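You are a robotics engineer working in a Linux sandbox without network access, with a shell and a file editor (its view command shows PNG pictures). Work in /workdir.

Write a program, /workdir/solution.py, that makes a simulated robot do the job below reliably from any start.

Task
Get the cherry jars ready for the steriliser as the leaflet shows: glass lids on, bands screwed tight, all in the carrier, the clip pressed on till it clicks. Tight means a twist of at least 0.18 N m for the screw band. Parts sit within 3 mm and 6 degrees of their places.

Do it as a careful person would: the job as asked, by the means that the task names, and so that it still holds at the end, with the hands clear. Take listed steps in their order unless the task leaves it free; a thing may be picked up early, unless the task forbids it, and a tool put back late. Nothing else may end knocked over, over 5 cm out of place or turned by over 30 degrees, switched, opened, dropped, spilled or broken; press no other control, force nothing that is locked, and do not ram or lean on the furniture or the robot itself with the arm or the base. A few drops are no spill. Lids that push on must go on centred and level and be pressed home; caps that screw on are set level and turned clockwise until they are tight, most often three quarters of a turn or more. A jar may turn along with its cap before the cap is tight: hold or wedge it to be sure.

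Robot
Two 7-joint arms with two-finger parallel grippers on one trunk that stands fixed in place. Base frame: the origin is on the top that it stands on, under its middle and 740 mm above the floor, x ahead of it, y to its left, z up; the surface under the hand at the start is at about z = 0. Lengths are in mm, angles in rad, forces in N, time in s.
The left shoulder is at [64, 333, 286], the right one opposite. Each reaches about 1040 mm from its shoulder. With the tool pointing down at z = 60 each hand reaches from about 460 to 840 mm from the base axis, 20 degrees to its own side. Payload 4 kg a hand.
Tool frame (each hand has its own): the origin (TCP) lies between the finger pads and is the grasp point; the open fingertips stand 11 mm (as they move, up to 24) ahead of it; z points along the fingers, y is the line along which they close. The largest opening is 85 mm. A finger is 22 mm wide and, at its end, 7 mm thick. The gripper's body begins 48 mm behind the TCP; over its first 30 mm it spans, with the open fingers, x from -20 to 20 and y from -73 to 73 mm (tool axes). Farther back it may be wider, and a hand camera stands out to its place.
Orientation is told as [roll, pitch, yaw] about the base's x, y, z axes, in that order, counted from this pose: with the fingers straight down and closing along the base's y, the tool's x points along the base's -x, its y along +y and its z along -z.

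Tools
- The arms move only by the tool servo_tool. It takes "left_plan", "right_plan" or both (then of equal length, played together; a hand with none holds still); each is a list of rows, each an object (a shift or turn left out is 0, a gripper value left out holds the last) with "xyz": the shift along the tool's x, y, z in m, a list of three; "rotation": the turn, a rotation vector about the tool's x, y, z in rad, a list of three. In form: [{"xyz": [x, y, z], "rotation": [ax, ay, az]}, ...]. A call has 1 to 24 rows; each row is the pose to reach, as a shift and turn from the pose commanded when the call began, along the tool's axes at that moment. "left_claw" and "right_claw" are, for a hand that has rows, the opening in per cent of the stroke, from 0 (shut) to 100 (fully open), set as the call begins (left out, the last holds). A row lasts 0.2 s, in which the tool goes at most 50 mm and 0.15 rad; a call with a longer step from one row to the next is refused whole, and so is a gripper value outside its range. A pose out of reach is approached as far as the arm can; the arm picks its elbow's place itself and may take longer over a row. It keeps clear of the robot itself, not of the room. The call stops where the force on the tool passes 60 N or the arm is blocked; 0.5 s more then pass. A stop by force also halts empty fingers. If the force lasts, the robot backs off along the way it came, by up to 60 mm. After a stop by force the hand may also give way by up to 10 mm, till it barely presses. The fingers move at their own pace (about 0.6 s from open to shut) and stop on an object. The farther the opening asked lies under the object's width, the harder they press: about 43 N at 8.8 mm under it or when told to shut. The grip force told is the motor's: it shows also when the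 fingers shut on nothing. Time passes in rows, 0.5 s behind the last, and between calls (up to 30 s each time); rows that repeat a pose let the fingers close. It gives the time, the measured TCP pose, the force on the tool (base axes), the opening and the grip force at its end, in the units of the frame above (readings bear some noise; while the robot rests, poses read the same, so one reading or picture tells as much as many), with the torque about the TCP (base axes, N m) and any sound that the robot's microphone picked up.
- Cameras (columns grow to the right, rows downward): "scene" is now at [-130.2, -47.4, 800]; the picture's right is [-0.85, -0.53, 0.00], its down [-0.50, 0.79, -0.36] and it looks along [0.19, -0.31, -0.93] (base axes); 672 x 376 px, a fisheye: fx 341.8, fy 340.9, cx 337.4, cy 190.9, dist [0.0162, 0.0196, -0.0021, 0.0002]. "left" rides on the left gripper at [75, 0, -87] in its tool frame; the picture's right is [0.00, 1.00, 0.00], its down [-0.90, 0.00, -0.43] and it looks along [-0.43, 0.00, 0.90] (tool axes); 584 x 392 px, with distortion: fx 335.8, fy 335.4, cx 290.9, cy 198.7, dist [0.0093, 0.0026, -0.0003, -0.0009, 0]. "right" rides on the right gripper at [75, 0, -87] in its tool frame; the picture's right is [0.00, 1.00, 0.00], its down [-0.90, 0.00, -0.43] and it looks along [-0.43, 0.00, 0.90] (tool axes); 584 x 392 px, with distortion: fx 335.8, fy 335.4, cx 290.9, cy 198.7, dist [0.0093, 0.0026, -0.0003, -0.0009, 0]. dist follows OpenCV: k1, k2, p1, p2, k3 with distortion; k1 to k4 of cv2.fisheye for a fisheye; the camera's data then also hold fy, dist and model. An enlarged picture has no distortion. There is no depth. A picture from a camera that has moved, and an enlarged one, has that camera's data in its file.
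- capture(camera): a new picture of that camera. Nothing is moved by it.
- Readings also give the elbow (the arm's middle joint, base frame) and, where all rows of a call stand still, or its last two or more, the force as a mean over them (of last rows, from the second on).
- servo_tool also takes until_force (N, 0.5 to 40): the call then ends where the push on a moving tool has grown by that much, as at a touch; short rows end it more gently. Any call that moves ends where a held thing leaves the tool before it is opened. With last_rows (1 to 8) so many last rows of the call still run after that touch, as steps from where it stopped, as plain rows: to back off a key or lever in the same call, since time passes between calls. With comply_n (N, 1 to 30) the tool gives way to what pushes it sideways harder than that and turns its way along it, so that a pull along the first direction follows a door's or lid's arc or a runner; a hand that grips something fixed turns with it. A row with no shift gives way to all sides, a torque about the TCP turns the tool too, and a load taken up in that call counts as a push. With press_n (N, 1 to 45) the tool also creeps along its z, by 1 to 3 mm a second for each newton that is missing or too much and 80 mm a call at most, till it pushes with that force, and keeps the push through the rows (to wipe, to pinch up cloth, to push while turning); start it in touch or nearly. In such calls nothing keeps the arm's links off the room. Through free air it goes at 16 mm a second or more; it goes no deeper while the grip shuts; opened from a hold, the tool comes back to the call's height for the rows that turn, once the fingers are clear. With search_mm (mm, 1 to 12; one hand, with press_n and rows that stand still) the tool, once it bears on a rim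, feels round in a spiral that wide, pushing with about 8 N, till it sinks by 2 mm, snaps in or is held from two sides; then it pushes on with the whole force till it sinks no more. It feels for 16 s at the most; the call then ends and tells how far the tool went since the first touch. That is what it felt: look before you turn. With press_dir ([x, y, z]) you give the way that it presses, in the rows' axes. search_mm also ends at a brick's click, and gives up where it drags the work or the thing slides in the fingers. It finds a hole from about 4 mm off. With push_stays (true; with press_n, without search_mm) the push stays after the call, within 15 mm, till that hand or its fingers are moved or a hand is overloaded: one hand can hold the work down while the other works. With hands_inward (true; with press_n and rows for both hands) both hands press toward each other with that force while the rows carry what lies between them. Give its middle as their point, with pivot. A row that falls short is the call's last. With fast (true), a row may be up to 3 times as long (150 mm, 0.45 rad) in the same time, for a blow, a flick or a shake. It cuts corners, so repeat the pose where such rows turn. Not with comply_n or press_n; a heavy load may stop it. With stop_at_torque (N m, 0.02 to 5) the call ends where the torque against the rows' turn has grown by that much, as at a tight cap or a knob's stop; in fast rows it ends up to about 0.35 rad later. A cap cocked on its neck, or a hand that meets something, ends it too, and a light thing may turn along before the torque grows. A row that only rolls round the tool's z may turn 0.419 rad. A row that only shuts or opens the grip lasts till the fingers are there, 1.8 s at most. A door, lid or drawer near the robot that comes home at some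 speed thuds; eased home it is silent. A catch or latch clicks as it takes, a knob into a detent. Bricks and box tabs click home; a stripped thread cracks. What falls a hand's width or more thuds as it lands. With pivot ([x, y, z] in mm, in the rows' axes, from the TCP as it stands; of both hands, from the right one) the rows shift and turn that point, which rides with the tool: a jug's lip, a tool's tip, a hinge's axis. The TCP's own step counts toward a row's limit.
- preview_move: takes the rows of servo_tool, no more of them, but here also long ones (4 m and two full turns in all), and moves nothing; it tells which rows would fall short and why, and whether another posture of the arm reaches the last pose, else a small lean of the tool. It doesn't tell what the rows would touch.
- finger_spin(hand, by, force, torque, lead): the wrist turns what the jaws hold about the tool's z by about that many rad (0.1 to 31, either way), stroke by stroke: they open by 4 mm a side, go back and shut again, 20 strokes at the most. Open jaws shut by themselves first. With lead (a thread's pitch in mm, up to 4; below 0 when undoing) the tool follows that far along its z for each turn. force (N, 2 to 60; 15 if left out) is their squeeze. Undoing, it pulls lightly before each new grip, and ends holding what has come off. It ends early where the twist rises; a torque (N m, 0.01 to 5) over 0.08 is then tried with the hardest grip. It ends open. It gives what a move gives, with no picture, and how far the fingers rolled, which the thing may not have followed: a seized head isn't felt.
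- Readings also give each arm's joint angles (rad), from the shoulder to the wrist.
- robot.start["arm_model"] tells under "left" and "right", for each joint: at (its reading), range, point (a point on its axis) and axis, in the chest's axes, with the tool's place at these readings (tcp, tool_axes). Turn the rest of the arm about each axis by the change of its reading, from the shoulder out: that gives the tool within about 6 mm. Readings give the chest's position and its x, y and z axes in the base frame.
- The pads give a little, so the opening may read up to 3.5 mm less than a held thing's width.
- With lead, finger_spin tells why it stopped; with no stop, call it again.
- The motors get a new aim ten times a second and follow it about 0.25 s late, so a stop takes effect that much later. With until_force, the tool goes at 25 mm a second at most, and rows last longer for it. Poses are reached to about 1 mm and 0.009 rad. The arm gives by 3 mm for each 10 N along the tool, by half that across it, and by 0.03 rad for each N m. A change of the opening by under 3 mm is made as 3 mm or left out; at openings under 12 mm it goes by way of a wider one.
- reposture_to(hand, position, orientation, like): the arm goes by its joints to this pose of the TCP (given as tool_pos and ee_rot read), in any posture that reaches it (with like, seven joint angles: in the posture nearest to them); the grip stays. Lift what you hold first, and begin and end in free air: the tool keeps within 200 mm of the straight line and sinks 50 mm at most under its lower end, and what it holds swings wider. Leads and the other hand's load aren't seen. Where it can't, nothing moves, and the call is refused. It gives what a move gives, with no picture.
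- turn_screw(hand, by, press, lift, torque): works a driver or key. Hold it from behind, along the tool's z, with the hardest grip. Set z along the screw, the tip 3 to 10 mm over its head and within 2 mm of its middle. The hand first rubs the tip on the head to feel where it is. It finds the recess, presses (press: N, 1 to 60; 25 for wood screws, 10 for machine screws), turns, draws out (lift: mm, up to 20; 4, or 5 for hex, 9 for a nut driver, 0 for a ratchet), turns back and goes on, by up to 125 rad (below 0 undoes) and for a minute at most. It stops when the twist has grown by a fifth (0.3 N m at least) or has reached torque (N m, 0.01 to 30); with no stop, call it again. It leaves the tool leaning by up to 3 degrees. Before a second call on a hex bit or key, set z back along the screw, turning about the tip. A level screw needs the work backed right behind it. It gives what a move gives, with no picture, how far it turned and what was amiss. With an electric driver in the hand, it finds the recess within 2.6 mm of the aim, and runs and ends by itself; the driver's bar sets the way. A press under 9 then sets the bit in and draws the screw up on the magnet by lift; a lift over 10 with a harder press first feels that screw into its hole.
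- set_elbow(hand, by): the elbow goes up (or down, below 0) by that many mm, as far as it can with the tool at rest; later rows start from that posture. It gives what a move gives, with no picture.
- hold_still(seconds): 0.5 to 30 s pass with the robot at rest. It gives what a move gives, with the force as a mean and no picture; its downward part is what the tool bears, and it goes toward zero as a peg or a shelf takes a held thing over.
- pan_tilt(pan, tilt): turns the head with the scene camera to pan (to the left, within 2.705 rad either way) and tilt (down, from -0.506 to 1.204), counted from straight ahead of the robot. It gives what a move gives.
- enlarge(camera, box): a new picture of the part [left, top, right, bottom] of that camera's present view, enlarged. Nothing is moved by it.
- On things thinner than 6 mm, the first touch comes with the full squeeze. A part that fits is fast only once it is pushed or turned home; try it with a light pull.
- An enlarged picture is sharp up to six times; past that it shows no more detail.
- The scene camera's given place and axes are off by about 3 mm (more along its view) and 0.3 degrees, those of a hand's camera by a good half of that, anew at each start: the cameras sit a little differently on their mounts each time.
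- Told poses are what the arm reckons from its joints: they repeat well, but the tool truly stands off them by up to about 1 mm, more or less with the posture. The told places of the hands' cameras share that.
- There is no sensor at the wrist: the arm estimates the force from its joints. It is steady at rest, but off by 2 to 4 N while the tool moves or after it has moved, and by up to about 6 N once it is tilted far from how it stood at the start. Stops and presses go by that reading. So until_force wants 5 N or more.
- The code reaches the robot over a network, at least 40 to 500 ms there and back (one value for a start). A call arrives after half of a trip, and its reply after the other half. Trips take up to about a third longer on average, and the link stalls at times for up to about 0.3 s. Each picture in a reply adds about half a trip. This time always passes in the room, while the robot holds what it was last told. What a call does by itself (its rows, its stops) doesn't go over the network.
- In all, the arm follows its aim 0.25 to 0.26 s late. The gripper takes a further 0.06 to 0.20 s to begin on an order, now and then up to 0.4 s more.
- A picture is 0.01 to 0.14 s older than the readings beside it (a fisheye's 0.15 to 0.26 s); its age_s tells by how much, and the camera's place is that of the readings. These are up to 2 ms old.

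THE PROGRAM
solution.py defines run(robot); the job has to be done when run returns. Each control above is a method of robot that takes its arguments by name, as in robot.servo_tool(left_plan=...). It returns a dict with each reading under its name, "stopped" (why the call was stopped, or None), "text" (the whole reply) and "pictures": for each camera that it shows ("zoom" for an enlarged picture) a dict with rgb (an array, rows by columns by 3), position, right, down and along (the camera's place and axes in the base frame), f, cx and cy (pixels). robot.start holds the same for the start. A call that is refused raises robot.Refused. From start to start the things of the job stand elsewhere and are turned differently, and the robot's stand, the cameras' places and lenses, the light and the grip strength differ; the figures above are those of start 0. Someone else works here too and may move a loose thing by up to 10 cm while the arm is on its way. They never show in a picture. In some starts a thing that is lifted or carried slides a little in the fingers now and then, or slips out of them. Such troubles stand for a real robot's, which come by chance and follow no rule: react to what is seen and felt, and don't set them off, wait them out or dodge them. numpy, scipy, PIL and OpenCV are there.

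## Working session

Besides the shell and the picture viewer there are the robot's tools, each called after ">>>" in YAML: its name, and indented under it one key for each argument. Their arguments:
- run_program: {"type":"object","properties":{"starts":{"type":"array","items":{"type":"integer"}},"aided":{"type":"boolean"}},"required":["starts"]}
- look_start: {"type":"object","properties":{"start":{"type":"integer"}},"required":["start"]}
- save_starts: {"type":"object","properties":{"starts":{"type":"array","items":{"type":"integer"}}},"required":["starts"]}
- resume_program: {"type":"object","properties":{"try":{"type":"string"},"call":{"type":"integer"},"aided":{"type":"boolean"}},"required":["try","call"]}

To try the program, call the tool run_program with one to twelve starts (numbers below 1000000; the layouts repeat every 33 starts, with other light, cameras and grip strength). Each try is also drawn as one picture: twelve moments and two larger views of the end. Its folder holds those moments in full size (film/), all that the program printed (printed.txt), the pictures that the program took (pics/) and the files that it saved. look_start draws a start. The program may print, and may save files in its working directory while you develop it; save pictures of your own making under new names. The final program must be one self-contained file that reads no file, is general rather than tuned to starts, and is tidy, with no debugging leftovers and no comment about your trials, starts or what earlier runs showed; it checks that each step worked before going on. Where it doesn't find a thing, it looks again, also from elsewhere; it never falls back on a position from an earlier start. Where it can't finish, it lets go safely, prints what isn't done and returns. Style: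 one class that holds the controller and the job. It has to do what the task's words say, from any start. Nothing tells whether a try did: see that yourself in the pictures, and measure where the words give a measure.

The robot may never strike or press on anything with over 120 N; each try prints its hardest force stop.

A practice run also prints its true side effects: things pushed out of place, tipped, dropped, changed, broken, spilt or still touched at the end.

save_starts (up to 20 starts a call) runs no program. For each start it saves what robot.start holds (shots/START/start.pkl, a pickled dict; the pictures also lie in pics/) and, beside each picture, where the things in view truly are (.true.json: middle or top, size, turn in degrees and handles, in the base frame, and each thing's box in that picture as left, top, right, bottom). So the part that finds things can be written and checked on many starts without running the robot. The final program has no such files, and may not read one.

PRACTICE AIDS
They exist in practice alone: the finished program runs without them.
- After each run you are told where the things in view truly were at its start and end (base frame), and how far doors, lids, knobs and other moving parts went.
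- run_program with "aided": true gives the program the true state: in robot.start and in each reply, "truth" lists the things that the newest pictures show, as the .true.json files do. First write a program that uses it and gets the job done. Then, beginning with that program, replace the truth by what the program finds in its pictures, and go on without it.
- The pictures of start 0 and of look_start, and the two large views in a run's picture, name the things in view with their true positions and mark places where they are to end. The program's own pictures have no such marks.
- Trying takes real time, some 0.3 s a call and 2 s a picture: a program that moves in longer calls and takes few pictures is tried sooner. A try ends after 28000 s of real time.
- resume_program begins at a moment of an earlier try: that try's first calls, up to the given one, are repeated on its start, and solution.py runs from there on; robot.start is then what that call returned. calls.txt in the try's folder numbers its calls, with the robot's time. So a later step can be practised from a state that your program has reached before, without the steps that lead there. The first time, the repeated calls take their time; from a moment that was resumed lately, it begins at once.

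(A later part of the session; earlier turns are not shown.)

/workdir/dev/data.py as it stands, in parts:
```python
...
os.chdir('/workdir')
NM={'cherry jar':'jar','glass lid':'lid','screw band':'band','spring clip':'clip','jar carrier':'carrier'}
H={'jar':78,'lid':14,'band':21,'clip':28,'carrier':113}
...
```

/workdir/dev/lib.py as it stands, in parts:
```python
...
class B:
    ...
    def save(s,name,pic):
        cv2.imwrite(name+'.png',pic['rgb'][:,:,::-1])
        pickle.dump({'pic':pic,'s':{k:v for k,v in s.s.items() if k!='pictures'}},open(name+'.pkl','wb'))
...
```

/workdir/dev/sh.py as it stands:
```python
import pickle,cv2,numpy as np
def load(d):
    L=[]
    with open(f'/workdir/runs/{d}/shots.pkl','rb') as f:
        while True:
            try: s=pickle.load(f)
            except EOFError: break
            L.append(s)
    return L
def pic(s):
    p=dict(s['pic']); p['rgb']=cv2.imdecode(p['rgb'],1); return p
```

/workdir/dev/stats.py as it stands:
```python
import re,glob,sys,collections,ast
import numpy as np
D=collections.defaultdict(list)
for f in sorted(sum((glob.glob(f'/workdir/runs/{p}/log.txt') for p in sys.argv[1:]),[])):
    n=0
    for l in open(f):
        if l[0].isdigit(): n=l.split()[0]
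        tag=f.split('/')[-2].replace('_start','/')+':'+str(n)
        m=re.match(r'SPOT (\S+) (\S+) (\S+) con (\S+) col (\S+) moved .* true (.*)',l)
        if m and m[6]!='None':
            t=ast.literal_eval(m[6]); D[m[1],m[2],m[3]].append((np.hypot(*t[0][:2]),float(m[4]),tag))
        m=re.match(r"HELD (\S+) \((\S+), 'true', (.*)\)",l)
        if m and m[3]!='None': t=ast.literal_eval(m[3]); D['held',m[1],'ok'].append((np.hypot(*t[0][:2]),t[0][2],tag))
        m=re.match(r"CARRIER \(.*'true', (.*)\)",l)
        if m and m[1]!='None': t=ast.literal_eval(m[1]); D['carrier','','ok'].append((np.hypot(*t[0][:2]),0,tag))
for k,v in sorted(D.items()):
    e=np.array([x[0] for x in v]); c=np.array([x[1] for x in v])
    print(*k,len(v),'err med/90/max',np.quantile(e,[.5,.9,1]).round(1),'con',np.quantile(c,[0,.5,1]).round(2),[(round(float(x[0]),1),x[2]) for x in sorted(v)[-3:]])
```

View /workdir/runs/040_start268/film.png

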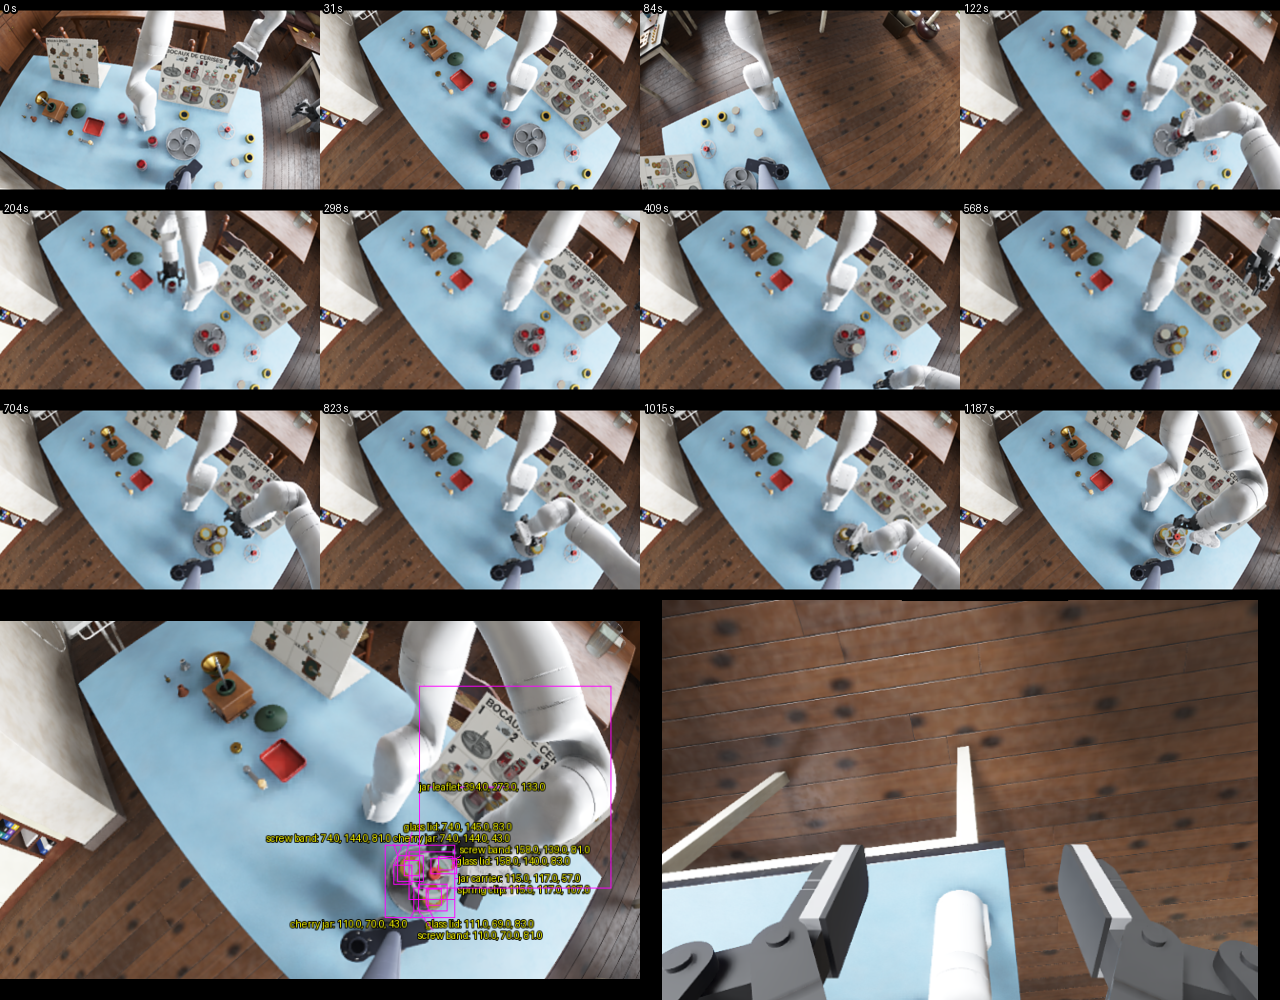

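```bash
cd /workdir && grep -nE "TABLE|EVENT|SPOT sight|RESULT put" runs/040_start264/log.txt | head -40 | cut -c1-420; for s in 266 268 274 275; do grep -B4 -A12 "EVENT fail take" runs/040_start$s/log.txt | grep -E "take|TABLE|SPOT" | cut -c1-330; done
```

```text
1:EVENT survey run
18:TABLE 5 5s car [ 283.17 -181.79    0.64] [('band', [353.0, -22.0], 0.0), ('band', [297.0, -548.0], 0.0), ('band', [656.0, -295.0], 0.0), ('clip', [522.0, -275.0], 0.0), ('jar', [234.0, 52.0], 0.0), ('jar', [21.0, -187.0], 0.0), ('lid', [218.0, -322.0], 0.0), ('lid', [506.0, -453.0], 0.0), ('lid', [404.0, -303.0], 0.0), ('jar', [226.0, 104.0], 0.0)] [[467.49, -7.12, 0.83, 220.0], [-131.94, 554.72, 0.85, 225.0]] 40
26:SPOT sight jar ok con 0.68 col 0.73 moved [-7.6, 7.8] true ([-0.9, -1.4, 0.0], 0, 151.0)
27:SPOT sight jar NONE con 0.26 col 0.62 moved [-3.9, -26.3] true ([2.7, -19.8, 0.0], 0, 151.0)
28:SPOT sight band NONE con 0.71 col 0.26 moved [1.2, -5.6] true ([-0.1, -1.9, 0.5], 0, 47.0)
47:RESULT put jar 
54:SPOT sight jar ok con 0.67 col 0.71 moved [-10.0, 3.8] true ([-1.3, -0.2, 0.0], 0, 40.0)
55:SPOT sight lid NONE con 0.69 col 0.50 moved [-2.1, 2.2] true ([2.2, -3.0, 0.0], 0, 31.0)
74:RESULT put jar 
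80:SPOT sight jar NONE con 0.07 col 0.00 moved [-5.7, -21.4] true ([-111.6, -86.7, 0.0], 0, 32.0)
81:EVENT fail sight jar 
82:EVENT survey start_over
96:TABLE 5 5s car [ 276.95 -172.57    0.62] [('band', [353.0, -22.0], 0.0), ('band', [297.0, -548.0], 0.0), ('band', [655.0, -295.0], 0.0), ('clip', [522.0, -275.0], 0.0), ('lid', [218.0, -322.0], 0.0), ('lid', [507.0, -453.0], 0.0), ('lid', [404.0, -304.0], 0.0), ('jar', [-47.0, 160.0], 0.0)] [[467.49, -7.12, 0.83, 220.0], [-131.94, 554.72, 0.85, 225.0]] 39
98:EVENT survey fetch
109:TABLE 5 5s car [ 276.95 -172.57    0.62] [('band', [353.0, -22.0], 0.0), ('band', [297.0, -548.0], 0.0), ('band', [655.0, -295.0], 0.0), ('clip', [522.0, -275.0], 0.0), ('lid', [218.0, -322.0], 0.0), ('lid', [507.0, -453.0], 0.0), ('lid', [404.0, -304.0], 0.0), ('jar', [123.0, -1.0], 0.0)] [[467.49, -6.96, 0.83, 220.0], [-132.12, 554.68, 0.85, 225.0]] 40
118:TABLE 9 9s car [ 276.95 -172.57    0.62] [('band', [353.0, -22.0], 0.0), ('band', [308.0, -546.0], 0.0), ('band', [655.0, -295.0], 0.0), ('clip', [522.0, -275.0], 0.0), ('lid', [218.0, -323.0], 0.0), ('lid', [395.0, -307.0], 0.0), ('lid', [509.0, -452.0], 0.0), ('jar', [-46.0, 161.0], 0.0)] [[460.11, -0.22, 0.83, 210.0], [-132.12, 554.68, 0.85, 225.0]] 44
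128:TABLE 13 13s car [ 276.95 -172.57    0.62] [('band', [353.0, -22.0], 0.0), ('band', [308.0, -546.0], 0.0), ('band', [655.0, -295.0], 0.0), ('clip', [522.0, -275.0], 0.0), ('lid', [218.0, -323.0], 0.0), ('lid', [395.0, -307.0], 0.0), ('lid', [509.0, -452.0], 0.0), ('jar', [-46.0, 161.0], 0.0)] [[460.11, -0.22, 0.83, 210.0], [-131.44, 553.19, 0.83, 230.0]] 41
138:TABLE 17 17s car [ 276.95 -172.57    0.62] [('band', [353.0, -22.0], 0.0), ('band', [308.0, -546.0], 0.0), ('band', [655.0, -295.0], 0.0), ('clip', [522.0, -275.0], 0.0), ('lid', [218.0, -323.0], 0.0), ('lid', [395.0, -307.0], 0.0), ('lid', [509.0, -452.0], 0.0), ('jar', [-46.0, 161.0], 0.0)] [[-129.73, 553.6, 0.83, 230.0], [460.11, -1.64, 0.83, 210.0]] 42
148:TABLE 21 22s car [ 276.95 -172.57    0.62] [('band', [353.0, -22.0], 0.0), ('band', [308.0, -546.0], 0.0), ('band', [655.0, -295.0], 0.0), ('clip', [522.0, -275.0], 0.0), ('lid', [218.0, -323.0], 0.0), ('lid', [395.0, -307.0], 0.0), ('lid', [509.0, -452.0], 0.0), ('jar', [-46.0, 161.0], 0.0)] [[-129.73, 553.6, 0.83, 220.0], [460.11, -1.64, 0.83, 210.0]] 34
158:TABLE 25 25s car [ 276.95 -172.57    0.62] [('band', [353.0, -22.0], 0.0), ('band', [308.0, -546.0], 0.0), ('band', [655.0, -295.0], 0.0), ('clip', [522.0, -275.0], 0.0), ('lid', [218.0, -323.0], 0.0), ('lid', [395.0, -308.0], 0.0), ('lid', [509.0, -452.0], 0.0), ('jar', [109.0, -5.0], 0.0)] [[-129.73, 553.6, 0.83, 220.0], [460.11, -1.64, 0.83, 210.0]] 26
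168:TABLE 29 29s car [ 276.95 -172.57    0.62] [('band', [353.0, -22.0], 0.0), ('band', [308.0, -546.0], 0.0), ('band', [655.0, -295.0], 0.0), ('clip', [522.0, -275.0], 0.0), ('jar', [108.0, -1.0], 0.0), ('lid', [218.0, -323.0], 0.0), ('lid', [395.0, -308.0], 0.0), ('lid', [509.0, -452.0], 0.0)] [[-129.73, 553.6, 0.83, 220.0], [460.11, -1.64, 0.83, 210.0]] 27
174:SPOT sight jar ok con 0.71 col 0.83 moved [0.6, -1.3] true ([0.2, -1.2, 0.0], 0, 32.0)
193:RESULT put jar 
199:SPOT sight lid ok con 0.69 col 1.00 moved [1.2, 0.9] true ([-1.3, -1.1, 0.0], 0, 31.0)
218:RESULT put lid 
225:SPOT sight lid ok con 0.62 col 1.00 moved [-0.1, 0.4] true ([-0.0, -0.5, 0.0], 0, -29.0)
226:SPOT sight clip NONE con 0.68 col 0.31 moved [-0.3, -0.1] true ([1.1, -0.1, 0.0], 0, -46.0)
227:SPOT sight lid ok con 0.51 col 0.84 moved [-0.3, -0.1] true ([0.6, 0.4, 0.0], 0, -80.0)
246:RESULT put lid 
251:SPOT sight lid ok con 0.57 col 1.00 moved [0.4, 0.2] true ([0.3, 0.2, 0.0], 0, -80.0)
252:SPOT sight clip NONE con 0.73 col 0.46 moved [0.4, 0.0] true ([0.4, -0.2, 0.0], 0, -46.0)
271:RESULT put lid 
276:SPOT sight band ok con 0.73 col 1.00 moved [1.3, -6.7] true ([-0.3, -0.8, 0.5], 0, 47.0)
295:RESULT put band 
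300:SPOT sight band ok con 0.73 col 1.00 moved [-10.0, -0.6] true ([0.3, -0.1, 0.5], 0, -103.0)
319:RESULT put band 
324:SPOT sight band ok con 0.72 col 1.00 moved [3.6, -8.4] true ([0.1, 0.4, 0.5], 0, 34.0)
325:SPOT sight clip NONE con 0.55 col 0.12 moved [0.4, 0.2] true ([0.4, -0.5, 0.0], 0, -46.0)
344:RESULT put band 
614:SPOT sight clip ok con 0.70 col 1.00 moved [0.0, 0.2] true ([0.8, -0.4, 0.0], 0, -46.0)
53 100s take<fetch R 1 {'right_claw': 84.7} [310.8, 81.7, 129.3] [-0.007, -0.002, -2.621] F [-0.3, 0.0, 0.6] Tz -0.1 0.1 w 72.4 q3 -0.026 
54 102s feel<take R 14 {'until_force': 8} [310.9, 81.4, 93.7] [0.0, -0.002, -2.621] F [0.1, -0.3, 0.3] Tz -0.09 0.1 w 72.4 q3 -0.023 ['stopped in row 9 (right hand): the force on the tool changed by as much as was asked']
55 103s feel<take R 8 {'until_force': 8} [310.2, 82.1, 93.1] [0.002, -0.002, -2.621] F [-1.5, -0.8, 1.6] Tz -0.05 0.1 w 72.4 q3 -0.021 ['stopped in row 2 (right hand): the force on the tool changed by as much as was asked']
EVENT fail take jar 
22 53s take<fetch R 1 {'right_claw': 84.7} [1.9, 220.2, 130.2] [0.002, -0.173, 0.256] F [0.4, 1.7, -0.2] Tz -0.01 -0.15 w 72.1 q3 0.019 
23 57s feel<take R 14 {'until_force': 8} [2.3, 220.6, 50.3] [0.002, -0.173, 0.258] F [1.9, 2.3, -0.3] Tz 0.12 -0.16 w 72.1 q3 0.045 
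24 59s grip<take<fetch R 1 {'right_claw': 0.0} [2.3, 220.4, 50.2] [0.002, -0.173, 0.258] F [2.4, 2.6, -0.1] Tz 0.12 -0.16 w 0.0 q3 0.045 
25 61s grip<take<fetch R 1 {'right_claw': 84.7} [2.3, 220.3, 50.1] [0.002, -0.173, 0.258] F [2.4, 2.6, -0.1] Tz 0.12 -0.16 w 72.4 q3 0.045 
EVENT fail take jar 
37 75s take<fetch R 1 {'right_claw': 84.7} [172.3, 355.4, 129.8] [0.002, -0.165, 2.621] F [-0.3, 1.0, 1.2] Tz 0.03 -0.11 w 72.0 q3 0.024 
38 79s feel<take R 14 {'until_force': 8} [172.7, 355.3, 50.5] [0.002, -0.165, 2.62] F [0.2, 1.3, 3.1] Tz 0.11 -0.11 w 72.0 q3 0.019 
39 81s grip<take<fetch R 1 {'right_claw': 0.0} [172.6, 355.3, 50.0] [-0.002, -0.167, 2.621] F [-0.8, 0.4, 1.3] Tz 0.15 -0.11 w 0.0 q3 0.017 
40 82s grip<take<fetch R 1 {'right_claw': 84.7} [172.7, 355.4, 50.5] [-0.002, -0.167, 2.621] F [-0.3, 0.1, 2.0] Tz 0.12 -0.11 w 72.0 q3 0.017 
EVENT fail take jar 
94 186s take<fetch R 1 {'right_claw': 77.6} [616.7, -353.7, 107.1] [-0.005, -0.002, 3.14] F [1.3, 0.2, 2.1] Tz 0.15 -0.13 w 66.8 q3 -0.012 
95 190s feel<take R 14 {'until_force': 8} [616.9, -354.2, 27.4] [-0.004, -0.002, 3.14] F [0.2, -1.4, 2.3] Tz 0.06 -0.12 w 66.8 q3 -0.01 
96 191s grip<take<fetch R 1 {'right_claw': 0.0} [616.7, -354.2, 27.2] [-0.004, -0.002, 3.14] F [0.3, -1.4, 2.4] Tz 0.07 -0.12 w 0.0 q3 -0.01 
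97 192s grip<take<fetch R 1 {'right_claw': 77.6} [616.7, -354.2, 27.2] [-0.004, -0.002, 3.14] F [0.3, -1.3, 2.4] Tz 0.06 -0.12 w 66.0 q3 -0.01 
EVENT fail take lid 
```

```bash
cd /workdir && python - <<'E'
import glob,re
for f in sorted(glob.glob('runs/040_*/log.txt')):
    n=0;out=[]
    for l in open(f):
        if 'feel<seat' in l: n+=1
        if l.startswith(('RESULT seat','EVENT fail seat')): out.append(n); n=0
    print(f[14:17],out)
E
python dev/stats.py '040_*' | cut -c1-220
```

```text
264 [1, 1, 1, 1, 1, 1, 1, 1, 1, 1, 1, 1]
266 [1, 1, 1, 7, 1, 1, 1, 1, 1, 1]
268 [1, 1, 3, 1, 1, 1, 1, 1, 1, 1, 1, 1, 1]
270 [1, 1, 1, 1, 1, 1, 1, 1, 1, 1, 1, 1]
271 [1, 1, 1, 1, 1, 1, 1, 1, 1, 1, 1, 1, 1]
272 [1, 1, 1, 1, 1, 1, 1, 1, 1, 1, 1]
273 [1, 1, 1, 1, 1, 1, 1, 1, 1, 1, 1]
274 [1, 1, 1, 1, 1, 1, 1, 1, 1, 1]
275 [1, 1, 1, 1, 1, 1, 1, 1, 1, 1, 1, 1]
276 [1, 1, 1, 1, 1, 1, 1, 1, 1, 7]
289 [1, 1, 2, 1, 1, 1, 1, 1, 1, 1]
291 [1, 1, 1, 1, 1, 1, 1, 1, 1, 1, 1, 1, 1]
carrier  ok 60 err med/90/max [ 1.2  5.6 11.4] con [0. 0. 0.] [(9.0, '040/289:15'), (9.7, '040/276:15'), (11.4, '040/264:15')]
confirm band ok 36 err med/90/max [0.7 1.2 1.7] con [0.59 0.67 0.72] [(1.4, '040/268:231'), (1.4, '040/272:157'), (1.7, '040/266:199')]
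confirm clip ok 12 err med/90/max [0.7 1.2 1.6] con [0.62 0.65 0.7 ] [(1.0, '040/268:508'), (1.3, '040/273:420'), (1.6, '040/274:482')]
confirm lid NONE 1 err med/90/max [1.4 1.4 1.4] con [0.53 0.53 0.53] [(1.4, '040/289:98')]
confirm lid ok 36 err med/90/max [1.  2.3 3.7] con [0.5  0.65 0.74] [(2.6, '040/264:178'), (3.4, '040/273:79'), (3.7, '040/289:100')]
confirm mouth ok 38 err med/90/max [0.8 1.5 1.9] con [0.54 0.69 0.76] [(1.7, '040/264:32'), (1.7, '040/273:47'), (1.9, '040/275:31')]
find_top band ok 72 err med/90/max [0.8 1.6 2.2] con [0.62 0.67 0.72] [(1.9, '040/274:351'), (2.0, '040/264:377'), (2.2, '040/264:457')]
find_top mouth ok 36 err med/90/max [0.7 1.6 2.1] con [0.66 0.72 0.78] [(1.8, '040/264:155'), (2.1, '040/274:112'), (2.1, '040/273:106')]
held band ok 36 err med/90/max [0.8 1.6 1.9] con [-1.8 -0.4  1.1] [(1.7, '040/270:141'), (1.7, '040/268:225'), (1.9, '040/273:136')]
held clip ok 12 err med/90/max [0.4 1.1 1.5] con [-1.1   0.15  0.8 ] [(1.0, '040/271:457'), (1.1, '040/268:502'), (1.5, '040/274:476')]
held jar ok 38 err med/90/max [0.9 1.5 3.4] con [-1.8  -0.65  1.  ] [(2.6, '040/276:57'), (3.0, '040/268:86'), (3.4, '040/289:57')]
held lid ok 36 err med/90/max [0.7 1.4 3.2] con [-3.2 -0.2  5.3] [(1.6, '040/264:187'), (1.8, '040/274:112'), (3.2, '040/266:97')]
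press_clip clip ok 12 err med/90/max [0.7 1.4 1.6] con [0.62 0.65 0.71] [(0.9, '040/268:510'), (1.4, '040/273:422'), (1.6, '040/274:484')]
sight band NONE 16 err med/90/max [1.2 1.8 1.9] con [0.69 0.73 0.78] [(1.7, '040/268:165'), (1.9, '040/270:55'), (1.9, '040/264:21')]
sight band ok 67 err med/90/max [0.8 1.7 3.5] con [0.52 0.74 0.78] [(2.5, '040/273:101'), (2.6, '040/268:80'), (3.5, '040/268:21')]
sight clip NONE 21 err med/90/max [0.7 1.6 2.1] con [0.43 0.6  0.73] [(1.6, '040/266:188'), (1.7, '040/274:92'), (2.1, '040/289:69')]
sight clip ok 25 err med/90/max [0.9 1.4 2. ] con [0.61 0.66 0.74] [(1.5, '040/274:167'), (1.9, '040/268:220'), (2.0, '040/274:448')]
sight jar NONE 6 err med/90/max [  1.5  80.7 141.3] con [0.07 0.48 0.6 ] [(2.0, '040/271:20'), (20.0, '040/264:21'), (141.3, '040/264:54')]
sight jar ok 49 err med/90/max [ 0.9  1.7 10.1] con [0.46 0.67 0.73] [(1.9, '040/271:76'), (2.0, '040/273:20'), (10.1, '040/266:52')]
sight lid NONE 3 err med/90/max [1.5 3.3 3.7] con [0.6  0.64 0.69] [(0.2, '040/268:123'), (1.5, '040/273:68'), (3.7, '040/264:38')]
sight lid ok 50 err med/90/max [0.7 1.3 2.4] con [0.45 0.56 0.69] [(1.6, '040/268:141'), (1.7, '040/264:150'), (2.4, '040/276:20')]
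tighten band ok 36 err med/90/max [0.9 1.7 2.1] con [0.62 0.68 0.71] [(1.8, '040/268:322'), (1.8, '040/274:262'), (2.1, '040/264:401')]
```

```bash
cd /workdir && cat dev/show.py; grep -nE "^(5[0-9]) |SPOT" runs/040_start266/log.txt | sed -n 1,20p | cut -c1-200; grep -B14 -A3 "RESULT seat" runs/040_start276/log.txt | tail -32 | cut -c1-220; python dev/show.py 040_start266 2 700 52 97
```

```text
"""show.py RUN cols w n1 n2 ... : montage of logged pictures (RUN may change by run:n)"""
import sys; sys.path.insert(0,'/workdir/dev')
from data import *; from mt import mont
run,cols,w=sys.argv[1],int(sys.argv[2]),int(sys.argv[3]); ims=[];lab=[]; C={}
for a in sys.argv[4:]:
    if ':' in a: run,a=a.split(':')
    if run not in C: C[run]={s['n']:s for s in load(run)}
    s=C[run][int(a)]; ims.append(pic(s)['rgb']); lab.append(f"{run[-4:]} {a} {s['who'][5:22]}")
mont(ims,cols,w,labels=lab)
25:SPOT sight jar ok con 0.63 col 0.64 moved [-7.1, -3.7] true ([-0.2, 0.3, 0.0], 0, -101.0)
42:SPOT confirm mouth ok con 0.66 col 1.00 moved [-0.1, -0.1] true ([0.1, 0.2, 0.0], 0, -109.0)
50:SPOT sight jar ok con 0.70 col 0.81 moved [-3.4, -1.0] true ([0.4, -0.6, 0.0], 0, -126.0)
51:SPOT sight band NONE con 0.71 col 0.49 moved [-3.7, 0.2] true ([-0.1, -0.5, 0.5], 0, 13.0)
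52:SPOT sight jar ok con 0.64 col 0.75 moved [-4.5, -3.4] true ([0.1, 0.6, 0.0], 0, 44.0)
69:SPOT confirm mouth ok con 0.72 col 1.00 moved [0.9, 0.5] true ([0.2, -0.3, 0.0], 0, -164.0)
74:50 reachable<approach<fetch preview_move {} ['every row is in reach']
75:51 99s sight<fetch R 2 {'right_claw': 84.7} [286.0, 100.5, 140.4] [-0.005, 0.0, -2.621] F [-0.2, -0.2, 1.7] Tz 0.04 0.1 w 72.4 q3 -0.026 
76:52 look<sight<fetch PIC right
77:SPOT sight jar ok con 0.67 col 0.78 moved [25.1, -18.3] true ([8.0, -6.1, 0.0], 0, 42.0)
79:53 100s take<fetch R 1 {'right_claw': 84.7} [310.8, 81.7, 129.3] [-0.007, -0.002, -2.621] F [-0.3, 0.0, 0.6] Tz -0.1 0.1 w 72.4 q3 -0.026 
80:54 102s feel<take R 14 {'until_force': 8} [310.9, 81.4, 93.7] [0.0, -0.002, -2.621] F [0.1, -0.3, 0.3] Tz -0.09 0.1 w 72.4 q3 -0.023 ['stopped in row 9 (right hand): the force on the tool changed b
81:55 103s feel<take R 8 {'until_force': 8} [310.2, 82.1, 93.1] [0.002, -0.002, -2.621] F [-1.5, -0.8, 1.6] Tz -0.05 0.1 w 72.4 q3 -0.021 ['stopped in row 2 (right hand): the force on the tool changed
84:56 104s grip<survey<survey<start_over<fetch L 1 {'left_claw': 100.0} [234.6, 690.3, 429.9] [-0.005, -0.002, -2.023] F [1.0, 0.5, 0.7] Tz 0.1 -0.04 w 85.2 q3 0.058 
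85:57 105s rise<travel<park<survey<survey R 2 {} [310.6, 82.1, 175.5] [-0.002, 0.0, -2.621] F [0.0, 0.2, -0.5] Tz 0.14 0.09 w 72.4 q3 -0.03 
86:58 108s swing<travel<park<survey<survey R 0 {} [520.1, -353.1, 303.8] [0.002, 0.0, 2.843] F [-0.1, 0.1, 0.8] Tz -0.06 0.09 w 72.4 q3 -0.003 
87:59 112s swing<travel<park<survey<survey R 0 {} [233.5, -690.2, 430.6] [-0.004, 0.002, 2.021] F [0.6, -0.8, 0.9] Tz -0.14 0.1 w 72.4 q3 0.084 
104:SPOT sight jar ok con 0.67 col 0.70 moved [-6.1, -2.7] true ([0.7, 0.2, 0.0], 0, 43.0)
121:SPOT confirm mouth ok con 0.65 col 1.00 moved [-1.0, -0.5] true ([1.0, 0.1, 0.0], 0, 20.0)
132:SPOT sight lid ok con 0.65 col 1.00 moved [-4.5, 2.6] true ([0.2, 0.3, 0.0], 0, 87.0)
RESULT take band 
152 333s put<fetch R 24 {} [334.2, -33.7, 190.4] [0.002, 0.171, 1.983] F [0.4, 0.6, -0.4] Tz -0.14 0.11 w 54.8 q3 -0.447 
153 334s put<fetch R 3 {} [300.5, 16.1, 194.8] [-0.002, 0.169, 2.182] F [0.9, 0.2, -0.2] Tz -0.07 0.09 w 54.8 q3 -0.522 
154 look<aim<put<fetch PIC right
HELD band (0.5, 'true', ([-0.1, 0.6, -0.2], 0, 126.0))
SPOT find_top seated lid ok con 0.60 col 1.00 moved [1.2, 0.5] true None
155 reachable<aim<put<fetch preview_move {} ['every row is in reach']
156 337s aim<put<fetch R 2 {} [322.4, -12.7, 194.4] [-0.004, 0.169, 2.18] F [-0.8, 0.7, -1.2] Tz 0.18 0.09 w 54.8 q3 -0.51 
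157 342s feel<seat<put R 18 {'until_force': 8} [322.5, -12.6, 104.5] [0.0, 0.169, 2.18] F [-0.1, 0.4, 1.1] Tz 0.05 0.08 w 54.8 q3 -0.449 ['stopped in row 18 (right hand): the force on the tool changed by as much as was a
RESULT seat 
158 343s grip<put<fetch R 1 {'right_claw': 77.6} [322.5, -12.5, 104.4] [0.0, 0.169, 2.18] F [0.1, 1.1, 0.4] Tz 0.03 0.09 w 65.6 q3 -0.449 
159 344s rise<put<fetch R 2 {} [322.2, -11.9, 195.2] [-0.004, 0.167, 2.18] F [0.2, 0.8, -0.3] Tz 0.07 0.1 w 65.6 q3 -0.499 
160 look<confirm<put<fetch PIC right
--
430 922s seat<put L 1 {} [350.9, -53.0, 136.1] [-0.002, -0.004, 1.049] F [1.3, 0.6, -1.0] Tz -0.11 0.14 w 26.4 q3 -0.054 
431 923s feel<seat<put L 5 {'until_force': 8} [351.2, -52.7, 132.3] [0.0, -0.002, 1.049] F [0.3, 0.0, -0.1] Tz 0.14 0.14 w 26.4 q3 -0.056 ['stopped in row 3 (left hand): the force on the tool changed by as much as was as
432 924s rise<seat<put L 1 {} [351.0, -53.1, 136.3] [0.0, -0.004, 1.049] F [1.7, 2.7, -0.9] Tz -0.2 0.14 w 26.4 q3 -0.058 
433 925s seat<put L 1 {} [351.8, -52.1, 136.4] [-0.002, 0.002, 1.049] F [-0.2, -1.2, -1.2] Tz -0.09 0.14 w 26.4 q3 -0.061 
434 926s feel<seat<put L 5 {'until_force': 8} [351.6, -52.0, 132.2] [0.0, 0.0, 1.049] F [0.0, -1.3, 0.1] Tz 0.0 0.13 w 26.4 q3 -0.061 ['stopped in row 3 (left hand): the force on the tool changed by as much as was asked'
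435 928s rise<seat<put L 1 {} [351.6, -51.8, 135.5] [0.0, 0.002, 1.049] F [-1.9, -3.2, -0.9] Tz -0.04 0.14 w 26.4 q3 -0.063 
436 929s seat<put L 1 {} [351.2, -51.6, 136.0] [-0.004, 0.002, 1.049] F [0.0, -4.2, -1.3] Tz -0.05 0.14 w 26.4 q3 -0.063 
437 930s feel<seat<put L 5 {'until_force': 8} [351.4, -51.5, 132.4] [-0.005, 0.002, 1.049] F [0.4, -2.1, 0.1] Tz -0.01 0.14 w 26.4 q3 -0.065 ['stopped in row 3 (left hand): the force on the tool changed by as much as was
438 931s rise<seat<put L 1 {} [350.9, -51.4, 135.9] [-0.007, 0.004, 1.049] F [1.3, -4.3, -2.2] Tz -0.06 0.14 w 26.4 q3 -0.065 
439 932s seat<put L 1 {} [352.1, -52.0, 136.0] [0.01, 0.002, 1.042] F [-2.0, -0.6, 0.5] Tz 0.02 0.14 w 26.4 q3 -0.07 
440 934s feel<seat<put L 5 {'until_force': 8} [352.0, -52.2, 132.4] [0.007, 0.002, 1.042] F [-1.1, -1.0, 0.5] Tz -0.01 0.13 w 26.4 q3 -0.072 ['stopped in row 3 (left hand): the force on the tool changed by as much as was
441 935s rise<seat<put L 1 {} [352.2, -52.4, 136.4] [0.009, 0.002, 1.042] F [-1.8, -0.6, -0.6] Tz -0.14 0.13 w 26.4 q3 -0.073 
442 936s seat<put L 1 {} [352.1, -52.4, 136.4] [0.001, 0.0, 1.042] F [-1.2, 0.2, 0.1] Tz -0.15 0.13 w 26.4 q3 -0.07 
443 937s feel<seat<put L 5 {'until_force': 8} [351.8, -52.5, 132.2] [0.001, 0.0, 1.042] F [-0.2, -0.5, 1.8] Tz 0.09 0.13 w 26.4 q3 -0.072 ['stopped in row 3 (left hand): the force on the tool changed by as much as was as
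RESULT seat 
444 939s grip<put<fetch L 1 {'left_claw': 45.9} [351.8, -52.6, 132.2] [0.001, 0.0, 1.042] F [0.8, -1.0, 1.4] Tz 0.12 0.13 w 38.8 q3 -0.072 
445 940s rise<put<fetch L 2 {} [352.1, -51.6, 222.6] [0.0, 0.0, 1.042] F [1.0, -0.9, -0.2] Tz -0.02 0.14 w 38.8 q3 -0.093 
446 look<confirm<put<fetch PIC left
```

View /workdir/dev/t.jpg

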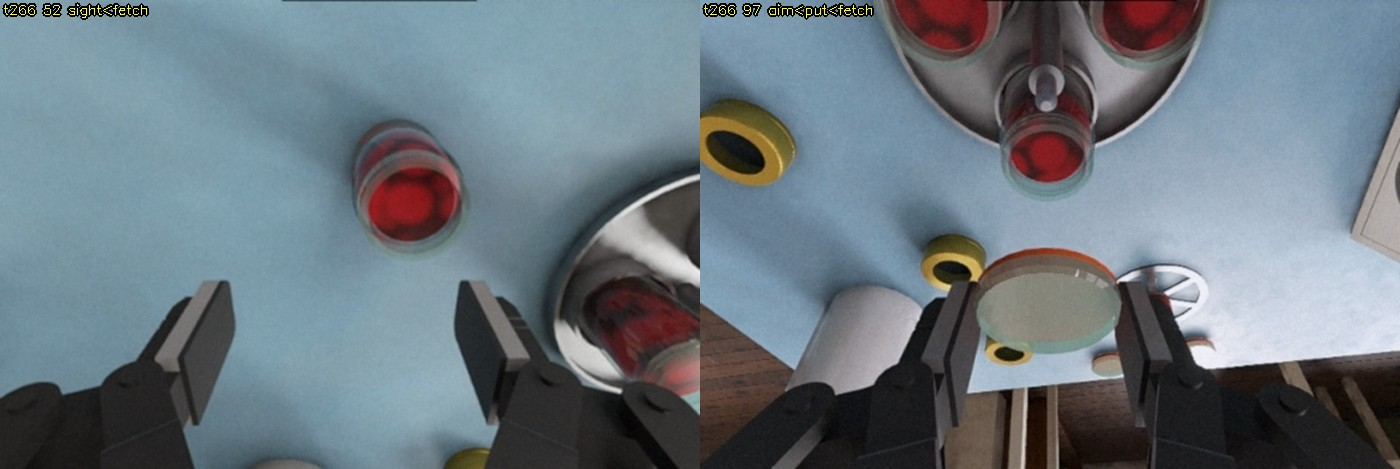

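```bash
cd /workdir && for s in runs/040_*; do echo -n "${s: -3} "; grep -A6 "HELD clip" $s/log.txt | grep -E "HELD|feel<seat" | head -2 | awk '{ if ($1=="HELD") printf "%s ", $0; else print $9,$10,$11,$12,$13,$14 }'; grep "SPOT confirm clip" $s/log.txt | cut -c50-140; done; grep -A24 "^97 look" runs/040_start266/log.txt | cut -c1-170
```

```text
264 HELD clip (-0.3, 'true', ([0.1, -0.4, 0.7], 0, -16.0)) -173.0, 126.8] [-0.002, -0.002, -0.787] F
2, -0.1] true ([0.2, 0.5, 0.3], 0, -15.0)
266 HELD clip (0.1, 'true', ([0.4, -0.0, 0.2], 0, -38.0)) -130.4, 126.7] [0.002, -0.002, -1.312] F
, -0.3] true ([0.1, 0.7, 0.3], 0, -38.0)
268 HELD clip (0.0, 'true', ([1.1, 0.1, 0.2], 0, 52.0)) 117.5, 126.1] [0.0, -0.002, 1.047] F
, 0.3] true ([0.7, -0.7, 0.3], 0, 52.0)
270 HELD clip (0.0, 'true', ([-0.1, 0.2, -0.2], 0, -52.0)) 27.1, 126.7] [0.002, 0.002, -3.14] F
7, 0.1] true ([0.4, -0.1, 0.3], 0, -52.0)
271 HELD clip (-0.1, 'true', ([-0.5, -0.9, 0.6], 0, 16.0)) 139.7, 126.7] [0.002, -0.002, -2.622] F
8, -1.4] true ([0.2, -0.5, 0.3], 0, 17.0)
272 HELD clip (0.1, 'true', ([-0.2, -0.1, -0.2], 0, -79.0)) 76.5, 126.5] [0.002, -0.002, 1.307] F
, 0.7] true ([0.1, -0.5, 0.3], 0, -79.0)
273 HELD clip (0.5, 'true', ([-0.6, 0.6, 0.8], 0, -88.0)) -30.7, 126.4] [0.001, -0.002, 1.57] F
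6, -0.1] true ([-0.4, 1.2, 0.3], 0, -89.0)
274 HELD clip (-0.2, 'true', ([-0.0, 1.5, -1.1], 0, -72.0)) 90.4, 126.3] [0.002, 0.002, -3.138] F
2, -1.0] true ([0.9, 1.3, 0.3], 0, -72.0)
275 HELD clip (-0.1, 'true', ([0.3, 0.2, -1.0], 0, -56.0)) -121.1, 126.2] [0.002, 0.002, 1.836] F
4, 1.2] true ([0.4, -0.5, 0.3], 0, -56.0)
276 HELD clip (0.3, 'true', ([0.5, 0.4, 0.1], 0, -86.0)) -52.5, 132.3] [0.0, -0.002, 1.049] F
, 0.0] true ([0.2, -0.5, 0.3], 0, -84.0)
289 HELD clip (-0.1, 'true', ([-0.2, 0.1, 0.1], 0, -3.0)) 3.5, 126.6] [0.0, -0.002, 1.571] F
3, 0.5] true ([-0.5, -0.6, 0.3], 0, -3.0)
291 HELD clip (0.1, 'true', ([-0.2, -0.2, 0.4], 0, -59.0)) -202.4, 126.7] [0.0, -0.002, -2.094] F
, -0.1] true ([-0.2, 0.7, 0.3], 0, -59.0)
97 look<aim<put<fetch PIC left
HELD lid (0.0, 'true', ([0.5, -3.2, -3.2], 1, 95.0))
SPOT find_top mouth ok con 0.71 col 0.95 moved [0.1, -0.1] true ([0.9, 0.0, 0.0], 0, -164.0)
98 reachable<aim<put<fetch preview_move {} ['every row is in reach']
99 181s aim<put<fetch L 1 {} [317.1, -173.3, 193.7] [0.002, -0.331, -1.962] F [0.9, 0.7, 1.0] Tz -0.13 0.07 w 45.6 q3 0.042 
100 186s feel<seat<put L 18 {'until_force': 8} [317.2, -173.6, 109.1] [0.004, -0.331, -1.963] F [1.3, 1.0, 1.1] Tz -0.18 0.07 w 45.6 q3 -0.019 ['stopped in row 17 (left h
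101 187s feel<seat<put L 4 {'until_force': 8} [317.8, -172.6, 105.9] [-0.005, -0.334, -1.962] F [1.0, 0.2, 1.7] Tz -0.16 0.06 w 45.6 q3 -0.023 ['stopped in row 3 (left ha
102 188s rise<seat<put L 1 {} [318.0, -172.6, 110.3] [-0.005, -0.334, -1.962] F [1.2, 0.3, 0.9] Tz -0.27 0.05 w 45.6 q3 -0.021 
103 188s seat<put L 1 {} [318.0, -171.4, 110.1] [0.004, -0.332, -1.964] F [1.5, 0.1, 0.2] Tz -0.28 0.05 w 45.6 q3 -0.019 
104 190s feel<seat<put L 4 {'until_force': 8} [317.9, -171.3, 105.5] [0.003, -0.33, -1.962] F [1.0, 1.7, 2.2] Tz -0.07 0.06 w 45.6 q3 -0.017 ['stopped in row 3 (left hand
105 190s rise<seat<put L 1 {} [317.6, -171.3, 109.6] [0.005, -0.332, -1.962] F [0.5, 0.4, 0.1] Tz -0.05 0.04 w 45.6 q3 -0.016 
106 191s seat<put L 1 {} [317.5, -174.7, 109.2] [0.003, -0.33, -1.962] F [1.2, 1.0, -0.1] Tz -0.14 0.06 w 45.6 q3 -0.014 
107 192s feel<seat<put L 4 {'until_force': 8} [317.5, -175.3, 109.3] [0.009, -0.335, -1.963] F [1.6, 0.7, 2.0] Tz -0.33 0.05 w 45.6 q3 -0.016 ['stopped in row 3 (left han
108 193s rise<seat<put L 1 {} [316.5, -175.3, 112.6] [-0.003, -0.328, -1.96] F [1.7, 0.6, -0.2] Tz -0.22 0.05 w 45.6 q3 -0.009 
109 194s seat<put L 1 {} [318.8, -174.2, 112.9] [-0.012, -0.331, -1.957] F [0.9, 1.0, 0.1] Tz -0.11 0.04 w 45.6 q3 -0.012 
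110 195s feel<seat<put L 5 {'until_force': 8} [319.4, -174.7, 109.5] [-0.005, -0.328, -1.958] F [1.1, 1.3, 2.1] Tz -0.25 0.05 w 45.6 q3 -0.009 ['stopped in row 3 (left ha
111 196s rise<seat<put L 1 {} [318.8, -173.6, 112.5] [-0.005, -0.328, -1.958] F [1.4, 0.7, 0.3] Tz -0.34 0.05 w 45.6 q3 -0.007 
112 196s seat<put L 1 {} [315.0, -171.1, 113.4] [-0.005, -0.328, -1.958] F [1.9, 1.0, 0.9] Tz -0.33 0.04 w 45.6 q3 -0.009 
113 198s feel<seat<put L 5 {'until_force': 8} [316.1, -171.5, 105.5] [-0.007, -0.328, -1.958] F [1.1, 0.0, 2.0] Tz -0.08 0.04 w 45.6 q3 -0.012 ['stopped in row 4 (left ha
114 199s rise<seat<put L 1 {} [314.9, -170.9, 109.7] [-0.005, -0.328, -1.958] F [1.7, -0.7, 0.6] Tz -0.24 0.04 w 45.6 q3 -0.01 
115 199s seat<put L 1 {} [317.0, -173.2, 109.3] [0.004, -0.326, -1.962] F [1.3, -0.6, 1.1] Tz -0.34 0.05 w 45.6 q3 -0.007 
116 201s feel<seat<put L 4 {'until_force': 8} [317.2, -172.5, 106.0] [0.004, -0.326, -1.962] F [0.8, 1.0, 1.2] Tz -0.11 0.05 w 45.6 q3 -0.007 ['stopped in row 3 (left han
RESULT seat 
117 202s grip<put<fetch L 1 {'left_claw': 68.2} [316.9, -173.5, 105.8] [0.004, -0.326, -1.962] F [0.9, 0.3, 0.8] Tz -0.13 0.05 w 58.4 q3 -0.007 
118 202s rise<put<fetch L 2 {} [316.4, -172.5, 196.2] [0.005, -0.326, -1.962] F [1.1, 0.5, 0.8] Tz -0.16 0.06 w 58.4 q3 0.042 
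```

```bash
cd /workdir && ls runs/040_start264 && cat > dev/final.py <<'E'
"""final offsets of jars/lids/bands from nominal ring centres (last aided truth)"""
import sys,glob; sys.path.insert(0,'/workdir/dev')
from data import *
np.set_printoptions(suppress=True,linewidth=200,precision=1)
A=[]
for pat in sys.argv[1:]:
  for d in sorted(glob.glob('/workdir/runs/'+pat)):
    S=load(d.split('/')[-1]); T=[s['truth'] for s in S if s['truth']][-1]
    c=[t for t in T if t['name']=='jar carrier']
    if not c: continue
    c=c[0]; a=np.radians(c['yaw']+90+np.array([0,120,240])); U=np.c_[np.cos(a),np.sin(a)]; out=[]
    for t in T:
        if t['name'] in('screw band','glass lid','cherry jar'):
            p=np.array(t['centre'][:2])-c['centre'][:2]; u=U[(U@p).argmax()]; r=(p@u-47.5,p@[-u[1],u[0]])
            if np.hypot(*r)<10: A.append((('screw band','glass lid','cherry jar').index(t['name']),*r,t['tilt']))
A=np.array(A); np.save('/tmp/A.npy',A)
for k in range(3):
    B=A[A[:,0]==k]; print(k,len(B),'rad',np.quantile(B[:,1],[0,.1,.5,.9,1]),'tan',np.quantile(B[:,2],[0,.1,.5,.9,1]),'norm',np.quantile(np.hypot(B[:,1],B[:,2]),[.1,.5,.9,.97,1]),'tilt',B[:,3].max())
print(T[0])
E
python dev/final.py '036_*' '037_*' '040_*'
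```

```text
calls.txt
film
film.png
log.txt
pics
printed.txt
shots.pkl
solution.py
0 107 rad [-1.4 -0.8  0.   1.7  2.5] tan [-2.4 -1.2  0.   1.2  1.8] norm [0.5 1.3 1.9 2.3 2.7] tilt 0.0
1 107 rad [-1.5 -0.9  0.1  1.6  2.7] tan [-2.3 -1.3  0.1  1.3  2.7] norm [0.5 1.3 2.2 2.6 2.8] tilt 0.0
2 107 rad [-1.4 -0.8  0.   1.7  2.5] tan [-2.4 -1.2  0.   1.2  1.8] norm [0.5 1.3 1.9 2.3 2.7] tilt 0.0
{'name': 'jar carrier', 'centre': [148.0, -202.0, 57.0], 'size': [174.0, 174.0, 113.0], 'yaw': -49.0, 'tilt': 0, 'foot_top_z': [0.0, 113.0]}
```

View /workdir/start0/pics/000_scene.png

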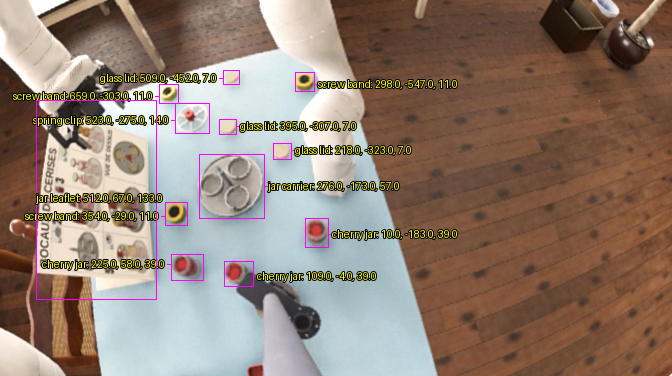

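```bash
cd /workdir && ls runs | head -20; ls runs/001*/pics runs/002*/pics 2>/dev/null | head -40
```

```text
002_start1
004_start4
005_start16
006_start16
007_start16
008_start16
009_start16
010_start16
011_start16
012_start16
013_start16
014_start16
015_start16
016_start3
017_start3
018_start3
019_start3
020_start3
021_start33
021_start34
runs/002_start1/pics:
000_scene.png
```

```bash
cd /workdir && find . -iname "*zoom*" | head; find . -iname "*leaf*" | head; ls; ls runs/002_start1 runs/004_start4 runs/004_start4/pics
```

```text
./runs/004_start4/leafc.png
./runs/004_start4/leafd.png
./runs/004_start4/leaf.png
./runs/004_start4/leafa.png
./runs/004_start4/leafb.png
bak
dev
pics
runs
shots
solution.py
src
start0
runs/002_start1:
pics

runs/004_start4:
calls.txt
carrier.png
film.png
leaf.png
leafa.png
leafb.png
leafc.png
leafd.png
parts.png
printed.txt
solution.pyls: cannot access 'runs/004_start4/pics': No such file or directory
```

View /workdir/runs/004_start4/leaf.png

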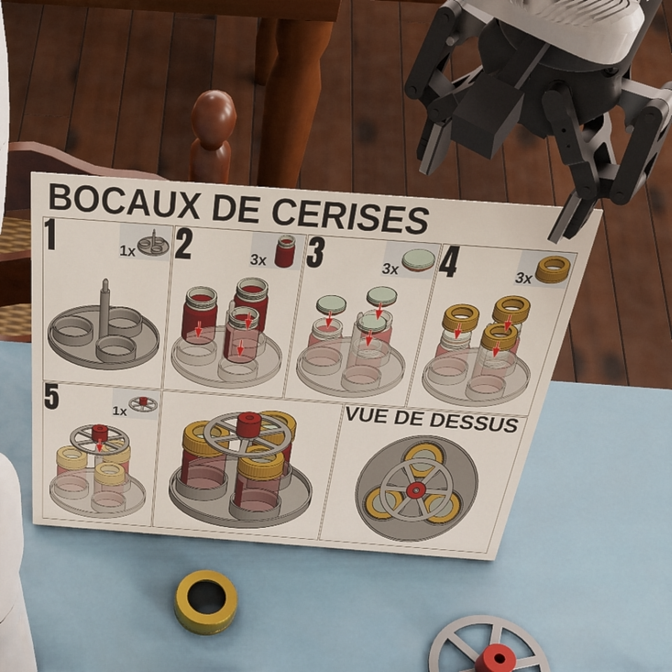

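View /workdir/runs/004_start4/leafd.png

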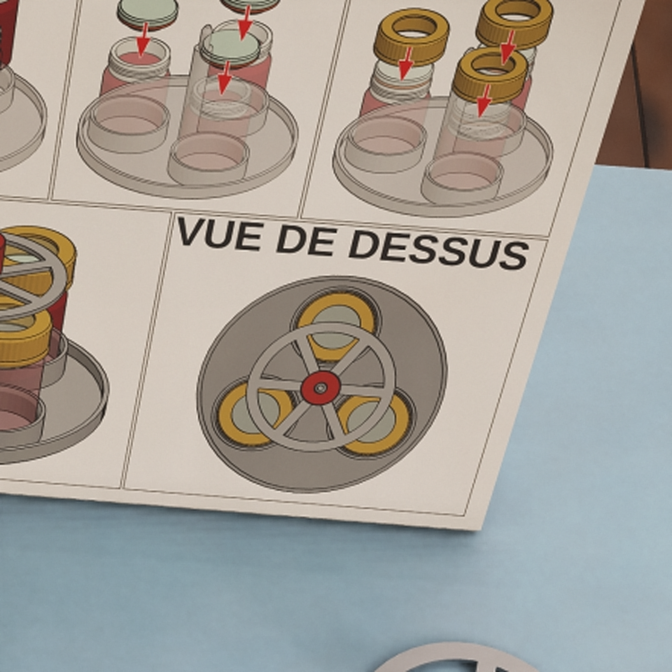

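```bash
cd /workdir && for s in 264 270 274 291; do grep -B1 -E "SPOT sight clip ok|HELD clip|SPOT confirm clip" runs/040_start$s/log.txt | grep PIC | tail -3 | awk -v s=$s '{printf "040_start%s:%s ", s,$1}'; done > /tmp/l.txt; cat /tmp/l.txt; python dev/show.py 040_start264 3 584 $(cat /tmp/l.txt)
```

```text
040_start264:487 040_start264:492 040_start264:498 040_start270:402 040_start270:407 040_start270:413 040_start274:471 040_start274:476 040_start274:482 040_start291:504 040_start291:509 040_start291:515 
```

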